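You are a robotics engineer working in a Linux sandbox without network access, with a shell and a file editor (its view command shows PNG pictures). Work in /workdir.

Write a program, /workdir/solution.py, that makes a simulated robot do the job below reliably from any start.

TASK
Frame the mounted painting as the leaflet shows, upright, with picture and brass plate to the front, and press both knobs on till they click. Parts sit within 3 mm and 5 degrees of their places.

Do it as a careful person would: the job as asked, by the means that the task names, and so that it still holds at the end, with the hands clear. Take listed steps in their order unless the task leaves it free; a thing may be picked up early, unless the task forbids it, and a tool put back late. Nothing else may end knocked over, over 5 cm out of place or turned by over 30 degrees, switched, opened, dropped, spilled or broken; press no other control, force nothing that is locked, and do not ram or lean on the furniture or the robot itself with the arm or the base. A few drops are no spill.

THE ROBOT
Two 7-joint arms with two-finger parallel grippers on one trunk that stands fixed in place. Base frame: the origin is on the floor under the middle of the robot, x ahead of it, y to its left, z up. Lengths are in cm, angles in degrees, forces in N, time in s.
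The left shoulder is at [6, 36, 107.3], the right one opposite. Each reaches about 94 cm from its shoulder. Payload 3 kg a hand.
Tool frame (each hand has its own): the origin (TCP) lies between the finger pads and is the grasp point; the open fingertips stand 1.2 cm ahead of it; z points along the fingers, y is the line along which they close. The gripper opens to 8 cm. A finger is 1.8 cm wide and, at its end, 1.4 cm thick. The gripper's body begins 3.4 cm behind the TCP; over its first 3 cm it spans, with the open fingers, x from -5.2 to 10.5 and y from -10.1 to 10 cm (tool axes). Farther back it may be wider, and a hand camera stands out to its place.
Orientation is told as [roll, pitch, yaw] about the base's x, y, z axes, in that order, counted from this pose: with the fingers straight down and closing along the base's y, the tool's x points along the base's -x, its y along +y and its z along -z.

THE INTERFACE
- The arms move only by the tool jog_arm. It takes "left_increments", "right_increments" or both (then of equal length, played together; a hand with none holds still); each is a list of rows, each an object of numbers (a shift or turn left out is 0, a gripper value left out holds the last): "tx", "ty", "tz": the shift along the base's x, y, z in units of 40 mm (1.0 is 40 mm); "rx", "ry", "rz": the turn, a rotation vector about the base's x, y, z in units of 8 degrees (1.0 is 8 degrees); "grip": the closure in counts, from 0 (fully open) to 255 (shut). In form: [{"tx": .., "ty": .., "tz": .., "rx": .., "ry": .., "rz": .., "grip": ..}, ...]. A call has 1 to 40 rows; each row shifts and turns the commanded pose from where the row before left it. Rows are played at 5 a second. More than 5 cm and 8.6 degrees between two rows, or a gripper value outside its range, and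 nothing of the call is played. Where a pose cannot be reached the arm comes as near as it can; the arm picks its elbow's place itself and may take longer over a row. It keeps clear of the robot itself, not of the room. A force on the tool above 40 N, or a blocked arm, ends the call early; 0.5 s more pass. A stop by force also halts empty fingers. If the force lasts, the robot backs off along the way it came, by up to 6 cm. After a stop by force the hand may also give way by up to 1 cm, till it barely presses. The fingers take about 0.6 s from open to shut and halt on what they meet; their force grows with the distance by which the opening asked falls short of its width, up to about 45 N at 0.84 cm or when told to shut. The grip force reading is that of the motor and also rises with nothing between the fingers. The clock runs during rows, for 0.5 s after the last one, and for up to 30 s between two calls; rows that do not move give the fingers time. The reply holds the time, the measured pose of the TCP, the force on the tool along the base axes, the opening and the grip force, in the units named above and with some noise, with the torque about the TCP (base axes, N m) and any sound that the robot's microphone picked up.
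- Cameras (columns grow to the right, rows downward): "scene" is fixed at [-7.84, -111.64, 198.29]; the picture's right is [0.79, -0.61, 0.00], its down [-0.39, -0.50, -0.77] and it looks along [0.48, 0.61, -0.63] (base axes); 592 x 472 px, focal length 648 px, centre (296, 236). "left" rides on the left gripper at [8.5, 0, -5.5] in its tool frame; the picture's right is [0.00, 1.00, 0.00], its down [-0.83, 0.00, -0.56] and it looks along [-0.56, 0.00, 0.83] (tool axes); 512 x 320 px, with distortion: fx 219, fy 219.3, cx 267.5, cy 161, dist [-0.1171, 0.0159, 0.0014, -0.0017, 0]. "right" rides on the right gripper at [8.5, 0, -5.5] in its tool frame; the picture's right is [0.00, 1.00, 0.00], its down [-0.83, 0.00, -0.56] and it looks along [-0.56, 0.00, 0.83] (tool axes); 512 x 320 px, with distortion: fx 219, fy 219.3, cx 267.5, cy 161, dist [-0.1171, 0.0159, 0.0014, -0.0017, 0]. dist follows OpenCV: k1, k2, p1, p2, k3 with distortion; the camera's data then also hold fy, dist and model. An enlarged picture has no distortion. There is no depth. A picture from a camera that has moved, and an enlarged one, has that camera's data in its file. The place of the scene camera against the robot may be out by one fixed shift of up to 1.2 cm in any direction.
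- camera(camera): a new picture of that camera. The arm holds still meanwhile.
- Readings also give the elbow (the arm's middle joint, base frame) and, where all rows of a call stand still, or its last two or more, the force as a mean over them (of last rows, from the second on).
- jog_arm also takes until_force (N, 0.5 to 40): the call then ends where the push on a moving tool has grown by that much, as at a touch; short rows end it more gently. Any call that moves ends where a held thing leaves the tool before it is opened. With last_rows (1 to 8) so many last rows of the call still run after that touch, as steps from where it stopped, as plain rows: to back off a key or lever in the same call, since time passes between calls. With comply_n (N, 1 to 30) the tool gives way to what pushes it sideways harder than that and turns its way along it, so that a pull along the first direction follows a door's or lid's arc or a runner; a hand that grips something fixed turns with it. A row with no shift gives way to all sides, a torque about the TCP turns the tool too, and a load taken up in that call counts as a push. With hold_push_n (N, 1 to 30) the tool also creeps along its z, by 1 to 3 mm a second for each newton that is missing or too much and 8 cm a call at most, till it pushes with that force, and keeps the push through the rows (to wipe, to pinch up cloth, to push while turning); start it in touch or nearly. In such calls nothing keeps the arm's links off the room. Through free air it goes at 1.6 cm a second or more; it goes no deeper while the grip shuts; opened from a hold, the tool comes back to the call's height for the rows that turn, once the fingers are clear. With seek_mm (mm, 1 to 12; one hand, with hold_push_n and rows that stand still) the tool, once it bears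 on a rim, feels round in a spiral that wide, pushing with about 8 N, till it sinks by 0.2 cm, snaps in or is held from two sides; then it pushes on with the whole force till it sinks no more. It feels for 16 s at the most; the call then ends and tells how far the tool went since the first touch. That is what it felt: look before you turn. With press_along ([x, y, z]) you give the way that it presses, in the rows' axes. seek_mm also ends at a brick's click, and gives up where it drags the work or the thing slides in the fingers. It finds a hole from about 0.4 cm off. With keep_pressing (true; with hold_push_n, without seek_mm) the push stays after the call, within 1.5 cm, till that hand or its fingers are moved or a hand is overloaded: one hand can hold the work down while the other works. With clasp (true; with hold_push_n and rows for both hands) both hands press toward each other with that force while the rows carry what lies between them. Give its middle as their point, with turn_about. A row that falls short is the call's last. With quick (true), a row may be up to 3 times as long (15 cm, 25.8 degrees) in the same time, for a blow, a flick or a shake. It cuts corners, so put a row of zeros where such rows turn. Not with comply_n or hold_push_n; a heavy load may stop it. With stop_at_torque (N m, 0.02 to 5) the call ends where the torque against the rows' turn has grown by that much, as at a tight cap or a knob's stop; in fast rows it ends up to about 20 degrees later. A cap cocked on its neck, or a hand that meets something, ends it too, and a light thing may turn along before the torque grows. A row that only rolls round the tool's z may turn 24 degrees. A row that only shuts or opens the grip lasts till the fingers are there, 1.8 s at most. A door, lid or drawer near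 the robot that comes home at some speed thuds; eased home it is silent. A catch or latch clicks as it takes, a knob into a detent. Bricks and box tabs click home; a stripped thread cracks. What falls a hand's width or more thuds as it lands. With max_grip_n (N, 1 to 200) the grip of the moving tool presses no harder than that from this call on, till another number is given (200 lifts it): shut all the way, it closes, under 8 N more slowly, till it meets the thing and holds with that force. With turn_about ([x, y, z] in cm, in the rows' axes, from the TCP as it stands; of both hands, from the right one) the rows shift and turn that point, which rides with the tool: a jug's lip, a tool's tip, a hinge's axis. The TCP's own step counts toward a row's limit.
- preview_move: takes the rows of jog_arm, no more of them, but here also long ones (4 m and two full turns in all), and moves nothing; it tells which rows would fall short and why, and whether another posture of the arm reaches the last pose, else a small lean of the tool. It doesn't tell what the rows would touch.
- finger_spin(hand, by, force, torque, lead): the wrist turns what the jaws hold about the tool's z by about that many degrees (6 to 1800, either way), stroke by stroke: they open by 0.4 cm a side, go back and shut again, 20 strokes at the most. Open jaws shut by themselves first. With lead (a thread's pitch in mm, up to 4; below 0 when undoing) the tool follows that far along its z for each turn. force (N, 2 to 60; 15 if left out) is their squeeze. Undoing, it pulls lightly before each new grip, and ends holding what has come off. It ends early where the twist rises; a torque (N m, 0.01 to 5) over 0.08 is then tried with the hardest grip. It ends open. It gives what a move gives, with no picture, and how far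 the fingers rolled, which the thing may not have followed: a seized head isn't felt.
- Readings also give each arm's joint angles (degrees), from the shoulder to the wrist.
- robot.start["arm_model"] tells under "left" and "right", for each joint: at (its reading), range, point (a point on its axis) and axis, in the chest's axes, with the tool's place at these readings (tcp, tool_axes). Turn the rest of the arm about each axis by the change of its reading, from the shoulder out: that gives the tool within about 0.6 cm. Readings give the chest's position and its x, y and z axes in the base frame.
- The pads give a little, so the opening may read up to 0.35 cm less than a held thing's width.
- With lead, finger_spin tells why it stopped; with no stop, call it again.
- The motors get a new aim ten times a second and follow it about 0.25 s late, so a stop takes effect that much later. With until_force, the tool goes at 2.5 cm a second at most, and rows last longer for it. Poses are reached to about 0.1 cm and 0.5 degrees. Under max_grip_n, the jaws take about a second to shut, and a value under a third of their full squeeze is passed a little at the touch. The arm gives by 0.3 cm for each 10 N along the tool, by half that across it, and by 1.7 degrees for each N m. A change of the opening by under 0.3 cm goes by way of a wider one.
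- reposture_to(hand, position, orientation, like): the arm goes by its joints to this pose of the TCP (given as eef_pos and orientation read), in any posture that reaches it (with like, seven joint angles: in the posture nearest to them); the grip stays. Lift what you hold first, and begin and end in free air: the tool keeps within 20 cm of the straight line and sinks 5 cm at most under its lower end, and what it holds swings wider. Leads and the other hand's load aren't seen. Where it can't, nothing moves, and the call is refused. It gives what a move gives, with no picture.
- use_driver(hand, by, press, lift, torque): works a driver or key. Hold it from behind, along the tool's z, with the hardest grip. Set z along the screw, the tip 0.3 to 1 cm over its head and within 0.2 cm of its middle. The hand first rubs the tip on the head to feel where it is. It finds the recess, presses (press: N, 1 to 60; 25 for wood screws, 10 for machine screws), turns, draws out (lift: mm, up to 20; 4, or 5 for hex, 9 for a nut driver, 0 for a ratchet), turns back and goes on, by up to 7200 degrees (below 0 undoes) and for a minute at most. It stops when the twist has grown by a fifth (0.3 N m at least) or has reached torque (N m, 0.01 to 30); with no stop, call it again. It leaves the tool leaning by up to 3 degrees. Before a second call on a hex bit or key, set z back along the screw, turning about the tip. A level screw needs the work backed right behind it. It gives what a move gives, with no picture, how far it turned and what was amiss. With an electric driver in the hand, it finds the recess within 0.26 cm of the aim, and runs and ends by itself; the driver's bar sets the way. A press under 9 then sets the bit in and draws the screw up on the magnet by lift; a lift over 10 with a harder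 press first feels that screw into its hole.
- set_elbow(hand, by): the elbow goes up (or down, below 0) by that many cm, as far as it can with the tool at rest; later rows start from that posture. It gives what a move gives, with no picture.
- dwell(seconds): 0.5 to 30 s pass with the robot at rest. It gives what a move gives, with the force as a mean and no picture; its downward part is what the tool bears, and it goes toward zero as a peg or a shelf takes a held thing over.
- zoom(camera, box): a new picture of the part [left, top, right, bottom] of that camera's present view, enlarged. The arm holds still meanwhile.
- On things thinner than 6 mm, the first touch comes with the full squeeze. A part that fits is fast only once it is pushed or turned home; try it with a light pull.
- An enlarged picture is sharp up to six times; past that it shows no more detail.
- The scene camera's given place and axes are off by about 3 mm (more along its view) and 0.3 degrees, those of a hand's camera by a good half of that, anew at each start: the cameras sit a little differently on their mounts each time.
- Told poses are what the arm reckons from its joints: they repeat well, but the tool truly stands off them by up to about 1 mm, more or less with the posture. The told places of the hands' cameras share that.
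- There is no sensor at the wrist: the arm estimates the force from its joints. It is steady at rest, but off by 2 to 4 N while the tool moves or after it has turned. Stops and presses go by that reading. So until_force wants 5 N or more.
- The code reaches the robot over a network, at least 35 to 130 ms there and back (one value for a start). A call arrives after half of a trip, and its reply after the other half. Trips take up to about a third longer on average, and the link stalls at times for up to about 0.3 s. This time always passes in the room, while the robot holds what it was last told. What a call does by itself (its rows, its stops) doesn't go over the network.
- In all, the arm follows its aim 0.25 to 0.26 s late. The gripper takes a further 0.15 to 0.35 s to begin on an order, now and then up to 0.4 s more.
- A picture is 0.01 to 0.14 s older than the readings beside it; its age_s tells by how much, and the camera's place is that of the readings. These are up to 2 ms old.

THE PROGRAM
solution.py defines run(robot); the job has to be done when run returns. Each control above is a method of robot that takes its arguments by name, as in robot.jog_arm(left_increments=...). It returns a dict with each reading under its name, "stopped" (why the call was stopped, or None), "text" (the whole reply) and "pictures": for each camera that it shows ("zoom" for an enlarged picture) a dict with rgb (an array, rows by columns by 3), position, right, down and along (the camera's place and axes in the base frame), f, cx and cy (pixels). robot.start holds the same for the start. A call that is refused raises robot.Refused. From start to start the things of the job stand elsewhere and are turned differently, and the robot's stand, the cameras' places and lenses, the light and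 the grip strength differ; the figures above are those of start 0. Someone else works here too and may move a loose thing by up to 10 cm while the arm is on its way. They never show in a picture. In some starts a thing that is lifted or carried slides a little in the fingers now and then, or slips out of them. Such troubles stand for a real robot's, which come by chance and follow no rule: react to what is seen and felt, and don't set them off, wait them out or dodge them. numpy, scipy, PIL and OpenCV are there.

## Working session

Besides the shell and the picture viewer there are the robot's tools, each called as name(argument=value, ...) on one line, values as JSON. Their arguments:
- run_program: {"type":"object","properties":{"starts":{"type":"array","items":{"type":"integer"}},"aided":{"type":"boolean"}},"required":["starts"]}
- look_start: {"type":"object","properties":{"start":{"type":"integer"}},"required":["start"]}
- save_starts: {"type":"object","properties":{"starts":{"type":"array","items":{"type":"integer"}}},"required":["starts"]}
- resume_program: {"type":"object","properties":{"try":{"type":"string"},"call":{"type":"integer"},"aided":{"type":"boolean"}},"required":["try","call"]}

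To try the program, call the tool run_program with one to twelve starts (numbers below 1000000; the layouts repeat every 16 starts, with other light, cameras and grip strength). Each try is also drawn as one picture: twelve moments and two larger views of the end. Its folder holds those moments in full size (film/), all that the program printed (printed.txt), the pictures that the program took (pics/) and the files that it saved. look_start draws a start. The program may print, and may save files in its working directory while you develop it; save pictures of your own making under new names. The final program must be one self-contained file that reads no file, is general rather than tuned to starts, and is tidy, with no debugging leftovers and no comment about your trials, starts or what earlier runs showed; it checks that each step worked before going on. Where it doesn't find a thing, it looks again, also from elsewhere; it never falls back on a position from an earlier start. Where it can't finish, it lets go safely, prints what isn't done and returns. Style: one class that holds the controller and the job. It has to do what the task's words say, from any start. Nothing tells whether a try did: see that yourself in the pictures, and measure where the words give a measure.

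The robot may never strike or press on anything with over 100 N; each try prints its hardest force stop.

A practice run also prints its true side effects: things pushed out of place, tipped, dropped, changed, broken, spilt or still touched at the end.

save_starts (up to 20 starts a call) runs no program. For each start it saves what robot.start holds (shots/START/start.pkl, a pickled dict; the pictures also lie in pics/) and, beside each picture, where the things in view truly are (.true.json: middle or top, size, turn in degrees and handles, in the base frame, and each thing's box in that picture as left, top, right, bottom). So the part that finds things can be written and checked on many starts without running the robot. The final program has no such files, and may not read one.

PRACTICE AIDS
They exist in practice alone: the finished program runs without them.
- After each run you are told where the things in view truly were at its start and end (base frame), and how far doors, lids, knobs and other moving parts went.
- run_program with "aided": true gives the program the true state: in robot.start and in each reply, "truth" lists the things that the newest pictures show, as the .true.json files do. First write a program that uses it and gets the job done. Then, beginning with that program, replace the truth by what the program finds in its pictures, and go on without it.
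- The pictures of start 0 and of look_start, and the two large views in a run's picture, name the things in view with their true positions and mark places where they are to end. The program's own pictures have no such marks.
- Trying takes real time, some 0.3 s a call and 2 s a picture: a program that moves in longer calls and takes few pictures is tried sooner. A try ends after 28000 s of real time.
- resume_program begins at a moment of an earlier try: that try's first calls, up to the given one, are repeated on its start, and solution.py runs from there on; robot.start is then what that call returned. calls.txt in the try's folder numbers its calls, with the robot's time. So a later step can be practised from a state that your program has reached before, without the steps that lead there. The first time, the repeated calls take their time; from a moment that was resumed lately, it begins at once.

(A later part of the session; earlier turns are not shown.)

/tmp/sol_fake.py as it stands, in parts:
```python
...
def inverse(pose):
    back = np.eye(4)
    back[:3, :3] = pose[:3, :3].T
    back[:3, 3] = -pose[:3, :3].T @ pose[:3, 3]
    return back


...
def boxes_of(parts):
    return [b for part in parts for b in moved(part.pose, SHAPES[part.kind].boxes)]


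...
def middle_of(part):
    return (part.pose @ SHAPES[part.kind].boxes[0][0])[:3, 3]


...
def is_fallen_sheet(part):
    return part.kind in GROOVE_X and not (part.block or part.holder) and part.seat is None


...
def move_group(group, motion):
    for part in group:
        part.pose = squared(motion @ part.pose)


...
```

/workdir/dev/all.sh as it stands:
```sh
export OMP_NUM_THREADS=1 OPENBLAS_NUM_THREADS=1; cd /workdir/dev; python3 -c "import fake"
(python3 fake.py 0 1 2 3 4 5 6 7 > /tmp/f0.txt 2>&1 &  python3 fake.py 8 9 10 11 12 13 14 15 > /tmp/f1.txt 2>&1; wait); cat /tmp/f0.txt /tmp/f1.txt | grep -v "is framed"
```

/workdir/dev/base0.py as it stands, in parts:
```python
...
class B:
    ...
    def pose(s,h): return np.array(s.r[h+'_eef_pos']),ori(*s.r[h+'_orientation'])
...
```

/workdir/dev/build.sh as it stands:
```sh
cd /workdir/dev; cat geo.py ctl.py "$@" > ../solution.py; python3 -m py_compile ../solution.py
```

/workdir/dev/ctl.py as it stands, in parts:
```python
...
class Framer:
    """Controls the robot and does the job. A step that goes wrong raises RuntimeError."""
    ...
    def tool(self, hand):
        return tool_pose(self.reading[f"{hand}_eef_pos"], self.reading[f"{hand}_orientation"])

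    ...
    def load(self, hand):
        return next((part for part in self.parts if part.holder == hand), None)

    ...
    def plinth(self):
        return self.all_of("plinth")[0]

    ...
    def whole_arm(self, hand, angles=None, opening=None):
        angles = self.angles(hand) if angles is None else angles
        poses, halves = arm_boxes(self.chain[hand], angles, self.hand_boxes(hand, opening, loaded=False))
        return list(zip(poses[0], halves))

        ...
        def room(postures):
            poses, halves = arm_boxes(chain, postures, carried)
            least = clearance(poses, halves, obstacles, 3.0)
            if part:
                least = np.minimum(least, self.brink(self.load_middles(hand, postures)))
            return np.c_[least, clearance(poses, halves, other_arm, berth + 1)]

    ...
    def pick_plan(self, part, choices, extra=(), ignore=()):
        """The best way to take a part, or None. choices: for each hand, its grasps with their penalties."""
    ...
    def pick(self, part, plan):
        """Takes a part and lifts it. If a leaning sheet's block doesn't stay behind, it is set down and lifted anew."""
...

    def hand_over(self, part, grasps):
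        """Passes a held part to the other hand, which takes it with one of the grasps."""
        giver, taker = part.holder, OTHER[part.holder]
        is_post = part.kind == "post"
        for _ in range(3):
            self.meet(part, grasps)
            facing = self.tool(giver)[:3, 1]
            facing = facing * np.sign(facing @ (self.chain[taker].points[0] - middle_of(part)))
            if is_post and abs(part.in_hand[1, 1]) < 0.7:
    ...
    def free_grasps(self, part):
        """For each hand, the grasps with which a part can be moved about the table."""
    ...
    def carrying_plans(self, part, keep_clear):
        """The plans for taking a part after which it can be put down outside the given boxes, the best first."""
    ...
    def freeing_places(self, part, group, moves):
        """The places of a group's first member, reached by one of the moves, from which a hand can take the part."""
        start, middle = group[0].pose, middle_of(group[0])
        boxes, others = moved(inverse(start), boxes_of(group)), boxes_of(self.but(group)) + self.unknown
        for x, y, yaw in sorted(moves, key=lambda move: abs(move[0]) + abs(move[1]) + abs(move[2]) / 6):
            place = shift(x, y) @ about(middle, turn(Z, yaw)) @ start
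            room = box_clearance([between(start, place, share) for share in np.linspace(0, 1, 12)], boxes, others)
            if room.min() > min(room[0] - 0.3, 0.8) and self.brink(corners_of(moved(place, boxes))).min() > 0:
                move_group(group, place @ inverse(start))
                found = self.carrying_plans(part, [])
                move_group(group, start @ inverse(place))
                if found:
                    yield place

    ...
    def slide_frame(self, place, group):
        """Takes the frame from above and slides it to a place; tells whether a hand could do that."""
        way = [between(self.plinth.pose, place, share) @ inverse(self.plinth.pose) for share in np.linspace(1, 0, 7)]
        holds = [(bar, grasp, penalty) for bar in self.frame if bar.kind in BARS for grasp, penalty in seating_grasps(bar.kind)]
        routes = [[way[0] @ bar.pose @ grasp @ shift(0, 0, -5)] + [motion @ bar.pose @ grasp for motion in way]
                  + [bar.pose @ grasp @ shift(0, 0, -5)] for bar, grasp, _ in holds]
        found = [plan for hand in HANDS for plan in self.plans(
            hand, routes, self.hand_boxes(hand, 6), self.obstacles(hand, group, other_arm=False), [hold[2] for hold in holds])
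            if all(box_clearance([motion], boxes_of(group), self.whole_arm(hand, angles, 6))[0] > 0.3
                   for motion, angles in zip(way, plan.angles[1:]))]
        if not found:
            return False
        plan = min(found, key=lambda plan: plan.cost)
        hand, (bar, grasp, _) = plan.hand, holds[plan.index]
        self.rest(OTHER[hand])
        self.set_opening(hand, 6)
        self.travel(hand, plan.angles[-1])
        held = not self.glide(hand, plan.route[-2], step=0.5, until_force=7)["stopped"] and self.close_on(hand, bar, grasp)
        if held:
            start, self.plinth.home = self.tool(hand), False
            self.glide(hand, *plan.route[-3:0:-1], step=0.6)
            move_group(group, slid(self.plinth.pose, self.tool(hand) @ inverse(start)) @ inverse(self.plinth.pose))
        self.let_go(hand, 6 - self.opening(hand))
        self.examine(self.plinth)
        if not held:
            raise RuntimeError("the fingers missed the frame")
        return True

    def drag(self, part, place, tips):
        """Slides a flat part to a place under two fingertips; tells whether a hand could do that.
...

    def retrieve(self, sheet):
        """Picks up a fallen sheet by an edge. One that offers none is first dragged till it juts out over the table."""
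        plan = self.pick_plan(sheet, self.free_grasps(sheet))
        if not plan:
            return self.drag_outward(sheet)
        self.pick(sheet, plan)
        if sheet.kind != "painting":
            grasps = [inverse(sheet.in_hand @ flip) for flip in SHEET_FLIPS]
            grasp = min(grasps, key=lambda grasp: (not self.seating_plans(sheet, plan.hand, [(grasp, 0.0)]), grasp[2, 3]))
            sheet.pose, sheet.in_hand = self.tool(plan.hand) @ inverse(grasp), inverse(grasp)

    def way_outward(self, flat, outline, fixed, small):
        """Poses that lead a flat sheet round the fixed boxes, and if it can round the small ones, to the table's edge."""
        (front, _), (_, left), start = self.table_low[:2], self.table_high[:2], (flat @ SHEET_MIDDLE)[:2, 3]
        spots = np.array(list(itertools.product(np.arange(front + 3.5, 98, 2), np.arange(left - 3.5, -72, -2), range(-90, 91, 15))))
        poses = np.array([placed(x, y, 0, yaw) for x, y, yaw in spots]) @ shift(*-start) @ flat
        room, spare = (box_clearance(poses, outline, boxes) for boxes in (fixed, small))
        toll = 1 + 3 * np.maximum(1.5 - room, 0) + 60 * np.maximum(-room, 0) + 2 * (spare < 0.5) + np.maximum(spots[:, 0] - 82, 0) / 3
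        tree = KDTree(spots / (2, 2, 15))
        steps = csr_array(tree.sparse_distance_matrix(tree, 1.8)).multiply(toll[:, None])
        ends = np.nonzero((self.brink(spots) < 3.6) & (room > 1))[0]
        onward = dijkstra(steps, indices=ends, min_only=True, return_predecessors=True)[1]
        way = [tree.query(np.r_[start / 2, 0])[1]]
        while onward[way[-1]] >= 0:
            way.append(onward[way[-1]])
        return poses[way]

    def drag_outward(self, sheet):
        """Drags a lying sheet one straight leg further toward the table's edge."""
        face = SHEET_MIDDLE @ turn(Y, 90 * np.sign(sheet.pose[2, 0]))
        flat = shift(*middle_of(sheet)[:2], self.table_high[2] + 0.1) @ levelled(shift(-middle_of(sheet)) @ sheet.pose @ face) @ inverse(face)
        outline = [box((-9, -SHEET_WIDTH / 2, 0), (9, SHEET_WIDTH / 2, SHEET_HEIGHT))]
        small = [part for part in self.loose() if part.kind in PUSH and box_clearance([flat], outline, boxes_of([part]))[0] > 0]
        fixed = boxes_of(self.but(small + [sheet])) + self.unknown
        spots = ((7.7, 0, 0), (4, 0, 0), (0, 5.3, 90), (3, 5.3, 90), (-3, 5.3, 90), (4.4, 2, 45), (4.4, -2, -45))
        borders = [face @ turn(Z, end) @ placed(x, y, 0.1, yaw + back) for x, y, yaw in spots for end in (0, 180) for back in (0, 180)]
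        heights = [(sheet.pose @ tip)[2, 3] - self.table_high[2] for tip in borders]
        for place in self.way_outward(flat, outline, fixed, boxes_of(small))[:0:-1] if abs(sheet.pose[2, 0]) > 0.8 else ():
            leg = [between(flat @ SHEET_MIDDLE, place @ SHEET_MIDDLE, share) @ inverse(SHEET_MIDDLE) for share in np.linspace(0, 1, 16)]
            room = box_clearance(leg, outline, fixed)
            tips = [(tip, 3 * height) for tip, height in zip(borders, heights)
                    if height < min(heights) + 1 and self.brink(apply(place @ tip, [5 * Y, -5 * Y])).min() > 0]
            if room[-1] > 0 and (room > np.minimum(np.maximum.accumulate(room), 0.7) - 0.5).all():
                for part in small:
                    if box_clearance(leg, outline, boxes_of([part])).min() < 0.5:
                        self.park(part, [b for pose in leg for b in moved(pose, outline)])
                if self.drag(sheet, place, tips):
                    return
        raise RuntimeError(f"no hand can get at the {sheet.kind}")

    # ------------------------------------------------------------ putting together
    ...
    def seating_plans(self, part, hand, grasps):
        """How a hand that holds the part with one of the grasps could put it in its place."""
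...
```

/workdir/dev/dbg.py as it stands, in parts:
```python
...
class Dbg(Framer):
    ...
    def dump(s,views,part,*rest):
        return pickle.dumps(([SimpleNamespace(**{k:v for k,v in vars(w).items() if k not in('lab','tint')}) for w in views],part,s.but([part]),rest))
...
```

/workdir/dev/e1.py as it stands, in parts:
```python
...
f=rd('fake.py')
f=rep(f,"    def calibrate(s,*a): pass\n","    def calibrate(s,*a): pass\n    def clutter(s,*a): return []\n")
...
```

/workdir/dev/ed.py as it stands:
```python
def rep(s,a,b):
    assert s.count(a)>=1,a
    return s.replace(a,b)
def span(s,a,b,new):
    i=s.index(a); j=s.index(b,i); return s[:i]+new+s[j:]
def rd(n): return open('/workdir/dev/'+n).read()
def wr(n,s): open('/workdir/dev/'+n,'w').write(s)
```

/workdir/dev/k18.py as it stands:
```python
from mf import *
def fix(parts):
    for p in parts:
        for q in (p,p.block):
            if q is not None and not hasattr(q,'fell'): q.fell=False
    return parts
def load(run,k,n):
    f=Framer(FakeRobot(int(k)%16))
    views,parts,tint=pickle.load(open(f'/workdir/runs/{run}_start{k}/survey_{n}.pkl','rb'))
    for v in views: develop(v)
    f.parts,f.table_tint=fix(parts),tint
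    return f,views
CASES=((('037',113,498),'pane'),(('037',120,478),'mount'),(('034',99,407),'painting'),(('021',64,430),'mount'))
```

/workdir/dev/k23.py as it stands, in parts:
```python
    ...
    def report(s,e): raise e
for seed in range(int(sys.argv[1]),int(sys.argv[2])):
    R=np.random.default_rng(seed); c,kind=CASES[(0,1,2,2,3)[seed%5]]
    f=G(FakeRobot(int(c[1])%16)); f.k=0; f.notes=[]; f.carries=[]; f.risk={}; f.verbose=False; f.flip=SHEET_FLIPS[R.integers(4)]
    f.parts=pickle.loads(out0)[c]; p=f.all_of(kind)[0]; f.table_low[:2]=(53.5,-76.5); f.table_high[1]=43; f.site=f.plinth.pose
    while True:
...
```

```bash
cd /workdir/dev; export OMP_NUM_THREADS=1 OPENBLAS_NUM_THREADS=1
python3 - <<'EOF'
from ed import *
s=rd('ctl.py')
s=span(s,"    def retrieve(self, sheet):","    def way_outward",'''    def retrieve(self, sheet):
        """Picks up a fallen sheet by an edge. One that offers none is first dragged till it juts out over the table."""
        plan = self.pick_plan(sheet, self.free_grasps(sheet))
        if plan:
            self.pick(sheet, plan)
            grasps = [inverse(sheet.in_hand @ flip) for flip in SHEET_FLIPS[:1 if sheet.kind == "painting" else None]]
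            grasp = min(grasps, key=lambda grasp: (not self.seating_plans(sheet, plan.hand, [(grasp, 0.0)]), grasp[2, 3]))
            sheet.pose, sheet.in_hand = self.tool(plan.hand) @ inverse(grasp), inverse(grasp)
        elif not self.drag_outward(sheet):
            away = np.sign(self.plinth.pose[1, 3] - middle_of(sheet)[1])
            places = self.freeing_places(sheet, self.frame, itertools.product((0, -3), (9 * away, -18 * away), [0]))
            if not (self.plinth.home and any(self.slide_frame(place, self.frame) for place in places)):
                raise RuntimeError(f"no hand can get at the {sheet.kind}")

''')
s=rep(s,'''"""Drags a lying sheet one straight leg further toward the table's edge."""''','''"""Drags a lying sheet one straight leg further toward the table's edge; tells whether a hand could do that."""''')
s=rep(s,'''        for place in self.way_outward(flat, outline, fixed, boxes_of(small))[:0:-1] if abs(sheet.pose[2, 0]) > 0.8 else ():
''','''        way = self.way_outward(flat, outline, fixed, boxes_of(small))[1:] if abs(sheet.pose[2, 0]) > 0.8 else []
        for steps, place in reversed(list(enumerate(way))):
''')
s=rep(s,"            if room[-1] > 0 and (room > np.minimum(np.maximum.accumulate(room), 0.7) - 0.5).all():","            if room[-1] > 0 and (steps == 0 or (room > np.minimum(np.maximum.accumulate(room), 0.7) - 0.5).all()):")
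s=rep(s,'''                if self.drag(sheet, place, tips):
                    return
        raise RuntimeError(f"no hand can get at the {sheet.kind}")
''','''                if self.drag(sheet, place, tips):
                    return True
        return False
''')
s=rep(s,"                found = self.carrying_plans(part, [])\n                move_group(group, start","                found = is_fallen_sheet(part) or self.carrying_plans(part, [])\n                move_group(group, start")
wr('ctl.py',s)
s=open('k23.py').read()
s=s.replace("    def hand_over(","    def slide_frame(s,pl,g):\n        r=Framer.slide_frame(s,pl,g); s.notes.append(f'frame {pl[:2,3].round()} {r}'); return r\n    def hand_over(")
s=s.replace("f.site=f.plinth.pose","f.site=f.plinth.pose; f.plinth.home=True")
s=s.replace("for seed in range(int(sys.argv[1]),int(sys.argv[2])):","for seed in map(int,sys.argv[1:]):")
open('k23.py','w').write(s)
EOF
python3 -c "import fake"; (timeout 250 python3 k23.py 5 15 28 29 30 31 32 33 34 35 > /tmp/g0.txt 2>&1 & timeout 250 python3 k23.py 22 25 36 37 38 39 40 41 42 43 > /tmp/g1.txt 2>&1; wait); cat /tmp/g0.txt /tmp/g1.txt | cut -c1-260
```

```text
5 pane [ 86. -12.] FAIL no hand can get at the pane ['present', 'fetch', 'retrieve'] 2 frame [64.  3.] False; frame [61.  3.] False; frame [ 64. -24.] False; frame [ 61. -24.] False
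15 pane [87. -9.] FAIL no hand can get at the pane ['present', 'fetch', 'retrieve'] 2 frame [64.  3.] False; frame [61.  3.] False; frame [ 64. -24.] False; frame [ 61. -24.] False
28 painting [ 84. -15.] OK 10 drag [ 75. -29.]; park rail [ 58. -58.]; drag [ 57. -29.]; painting r (0, 20) y5 c7.4; HO; HO; flip; HO
29 mount [ 76. -12.] OK 6 drag [ 77. -24.]; park rail [ 60. -64.]; drag [ 57. -29.]; mount r (0, 62) y5 c7.2
   !! jog short right (1.4945666029821643, 1.5136049888443344) [11.19 81.27 -1.21 38.   42.51 60.63 82.29]
30 pane [85. -4.] OK 11 park knob [ 72. -42.]; drag [81. -8.]; drag [ 73. -26.]; drag [ 71. -28.]; drag [ 57. -28.]; pane r (0, 20) y-5 c6.8; HO
31 mount [80. -6.] OK 8 drag [ 79. -16.]; park knob [ 60. -60.]; drag [ 61. -39.]; mount r (0, 20) y-5 c3.4
32 painting [ 78. -24.] OK 12 park rail [ 58. -58.]; drag [ 65. -28.]; drag [ 57. -29.]; painting r (0, 20) y5 c6.4; HO; HO; flip; HO; HO
33 painting [ 79. -25.] OK 9 park rail [ 58. -58.]; drag [ 67. -29.]; drag [ 57. -28.]; painting r (0, 62) y-5 c7.9; HO; flip; HO; HO
34 mount [ 79. -16.] OK 6 drag [ 77. -27.]; park rail [ 60. -64.]; drag [ 57. -29.]; mount r (0, 35) y4 c4.0
35 pane [79. -8.] FAIL no hand can get at the pane ['present', 'fetch', 'retrieve'] 2 frame [64.  3.] False; frame [61.  3.] False; frame [ 61. -24.] False
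22 painting [ 80. -14.] OK 11 drag [ 73. -26.]; drag [ 71. -29.]; park rail [ 82. -34.]; drag [ 57. -29.]; painting r (0, 35) y5 c4.5; HO; flip; HO; HO
25 pane [82. -9.] FAIL no hand can get at the pane ['present', 'fetch', 'retrieve'] 4 drag [ 81. -11.]; frame [64.  3.] False; frame [61.  3.] False; frame [ 64. -24.] False; frame [ 61. -24.] False
36 mount [ 82. -13.] OK 8 drag [ 81. -18.]; park knob [ 78. -34.]; drag [ 57. -39.]; mount r (0, 20) y0 c1.9
37 painting [86. 25.] OK 3 drag [81. 40.]; painting l (0, 20) y-5 c2.8; HO; flip
38 painting [ 77. -22.] OK 9 drag [ 71. -28.]; park rail [ 82. -34.]; drag [ 57. -28.]; painting r (0, 20) y5 c6.4; HO; HO; flip
39 mount [ 83. -12.] OK 7 drag [ 79. -22.]; park rail [ 60. -64.]; drag [ 63. -28.]; drag [ 57. -28.]; mount r (0, 35) y-4 c4.1
40 pane [ 86. -41.] OK 9 park rail [ 60. -60.]; park knob [ 68. -54.]; drag [ 57. -35.]; HO
41 mount [85. 28.] OK 3 drag [81. 40.]; mount l (0, 20) y5 c3.5; HO
42 painting [ 81. -19.] OK 7 drag [ 75. -28.]; park rail [ 58. -58.]; drag [ 57. -28.]; painting r (0, 20) y-5 c7.2; HO; flip
43 painting [ 80. -22.] OK 9 park rail [ 58. -58.]; drag [ 63. -31.]; drag [ 57. -30.]; painting r (0, 20) y5 c6.4; HO; flip; HO
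```

```bash
cd /workdir/dev; export OMP_NUM_THREADS=1 OPENBLAS_NUM_THREADS=1
python3 - <<'EOF'
from ed import *
s=rd('ctl.py')
s=rep(s,"self.whole_arm(hand, angles, 6))[0] > 0.3","self.whole_arm(hand, angles, 6))[0] > -0.3")
wr('ctl.py',s)
EOF
python3 -c "import fake"; (timeout 250 python3 k23.py 5 15 > /tmp/g0.txt 2>&1 & timeout 250 python3 k23.py 25 35 > /tmp/g1.txt 2>&1; wait); cat /tmp/g0.txt /tmp/g1.txt | cut -c1-360
```

```text
5 pane [ 86. -12.] OK 6 frame [64.  3.] True; drag [ 63. -21.]; drag [ 57. -21.]; pane r (0, 35) y4 c3.4
15 pane [87. -9.] OK 7 frame [64.  3.] True; drag [ 71. -19.]; drag [ 57. -19.]; pane r (0, 35) y5 c5.5; HO
25 pane [82. -9.] OK 8 drag [ 81. -11.]; frame [64.  3.] True; drag [ 73. -17.]; drag [ 57. -17.]; pane r (0, 20) y0 c4.2
35 pane [79. -8.] OK 7 frame [64.  3.] True; drag [ 65. -20.]; drag [ 57. -21.]; pane r (0, 20) y-0 c2.7
```

```bash
cd /workdir/dev; export OMP_NUM_THREADS=1 OPENBLAS_NUM_THREADS=1
sed -i 's/self.whole_arm(hand, angles, 6))\[0\] > -0.3/self.whole_arm(hand, angles, 6))[0] > 0.05/' ctl.py
python3 - <<'EOF'
import pickle,glob
from fake import *
for k in range(16):
    P=pickle.load(open(f'lay{k}.pkl','rb'))
    for p in P: p.fell=False
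    pickle.dump(P,open(f'lay{k}.pkl','wb'))
EOF
python3 k23.py 5 | cut -c1-200; sh all.sh | grep -v "^    " | cut -c1-250
```

```text
5 pane [ 86. -12.] OK 6 frame [64.  3.] True; drag [ 63. -21.]; drag [ 57. -21.]; pane r (0, 35) y4 c3.4
0 OK 419 calls 110 pics 45 s park rail [62. 18.]; park post [74. 32.]; park knob [ 60. -26.]; park knob [ 62. -38.]; post r (12, 0) y0 c2.1; slide mount [-4.  0.] -10; board l (0, 30) y0 c4.1; painting r (0, 6) y0 c1.4 
1 OK 403 calls 110 pics 40 s park rail [ 64. -50.]; park post [68. 28.]; park knob [ 64. -64.]; park knob [ 70. -32.]; slide mount [-2.  0.] -30; board l (0, 24) y0 c3.1; painting r (0, 30) y0 c3.5 
2 OK 408 calls 108 pics 39 s park rail [ 60. -32.]; park post [ 60. -62.]; park knob [66. 28.]; park knob [ 76. -66.]; board l (0, 24) y3 c3.8; painting r (0, 6) y0 c1.6 
3 OK 424 calls 112 pics 37 s park rail [ 60. -30.]; park post [68. 24.]; park knob [ 76. -60.]; park knob [ 70. -64.]; slide pane [ 3. -7.] -30; slide mount [-6.  0.] -10; board l (0, 24) y3 c5.3; painting r (0, 6) y0 c1.7 
4 OK 410 calls 108 pics 42 s park rail [ 62. -44.]; park post [60. 20.]; park knob [ 70. -54.]; park knob [ 70. -38.]; board l (0, 30) y0 c6.7; slide pane [0. 0.] 0; painting r (0, 6) y0 c4.9 
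5 OK 394 calls 108 pics 58 s park rail [ 62. -46.]; park post [60. 20.]; park knob [ 70. -42.]; park knob [ 68. -52.]; board l (0, 24) y3 c3.3; painting r (0, 12) y0 c2.4 
6 OK 387 calls 108 pics 38 s park rail [ 64. -50.]; park post [ 68. -66.]; park knob [ 70. -42.]; park knob [ 74. -40.]; board l (0, 18) y3 c3.4; painting r (0, 36) y-3 c5.7 
7 OK 401 calls 108 pics 36 s park rail [62. 26.]; park post [ 84. -46.]; park knob [ 60. -28.]; park knob [ 82. -38.]; board l (0, 12) y3 c2.9; painting r (0, 36) y0 c4.4 
8 OK 421 calls 109 pics 47 s park rail [ 76. -60.]; park post [68. 36.]; park knob [ 60. -26.]; park knob [ 68. -66.]; slide pane [ 6. -5.] 0; board l (0, 12) y3 c2.6 
9 OK 389 calls 108 pics 42 s park rail [ 60. -32.]; park post [68. 38.]; park knob [ 68. -36.]; park knob [ 74. -34.]; board l (0, 24) y3 c3.6; painting r (0, 6) y0 c1.4 
10 OK 390 calls 109 pics 33 s park rail [ 60. -34.]; park post [ 66. -50.]; park knob [ 74. -38.]; park knob [ 66. -38.]; board l (0, 42) y3 c8.8; painting r (0, 6) y0 c2.1; mount r (0, 6) y0 c0.8 
11 OK 403 calls 108 pics 45 s park rail [60. 18.]; park post [72. 32.]; park knob [ 64. -40.]; park knob [ 60. -26.]; board l (0, 24) y3 c3.8; painting r (0, 18) y0 c2.6 
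12 OK 420 calls 108 pics 48 s park rail [62. 18.]; park post [70. 32.]; park knob [ 60. -36.]; park knob [68. 20.]; board l (0, 36) y0 c7.0; painting r (0, 6) y0 c2.0 
13 OK 405 calls 108 pics 48 s park rail [ 62. -46.]; park post [70. 34.]; park knob [ 60. -26.]; park knob [ 68. -52.]; board l (0, 12) y0 c2.2; painting r (0, 12) y3 c3.5 
14 OK 408 calls 108 pics 39 s park rail [ 62. -56.]; park post [68. 24.]; park knob [ 72. -66.]; park knob [ 60. -26.]; board l (0, 18) y0 c4.4; painting r (0, 36) y0 c4.6 
15 OK 406 calls 110 pics 37 s park rail [ 60. -46.]; park post [74. 34.]; park knob [ 70. -38.]; park knob [ 66. -40.]; slide mount [-1.  6.] 60; board l (0, 42) y3 c5.8; painting r (0, 6) y0 c1.5 
```

```bash
cd /workdir/dev; cp geo.py geo_v12.py; cp ctl.py ctl_v12.py; sh build.sh dbg.py; ls -la ../solution.py
```

```text
-rw-r--r-- 1 agent agent 150310 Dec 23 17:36 ../solution.py
```

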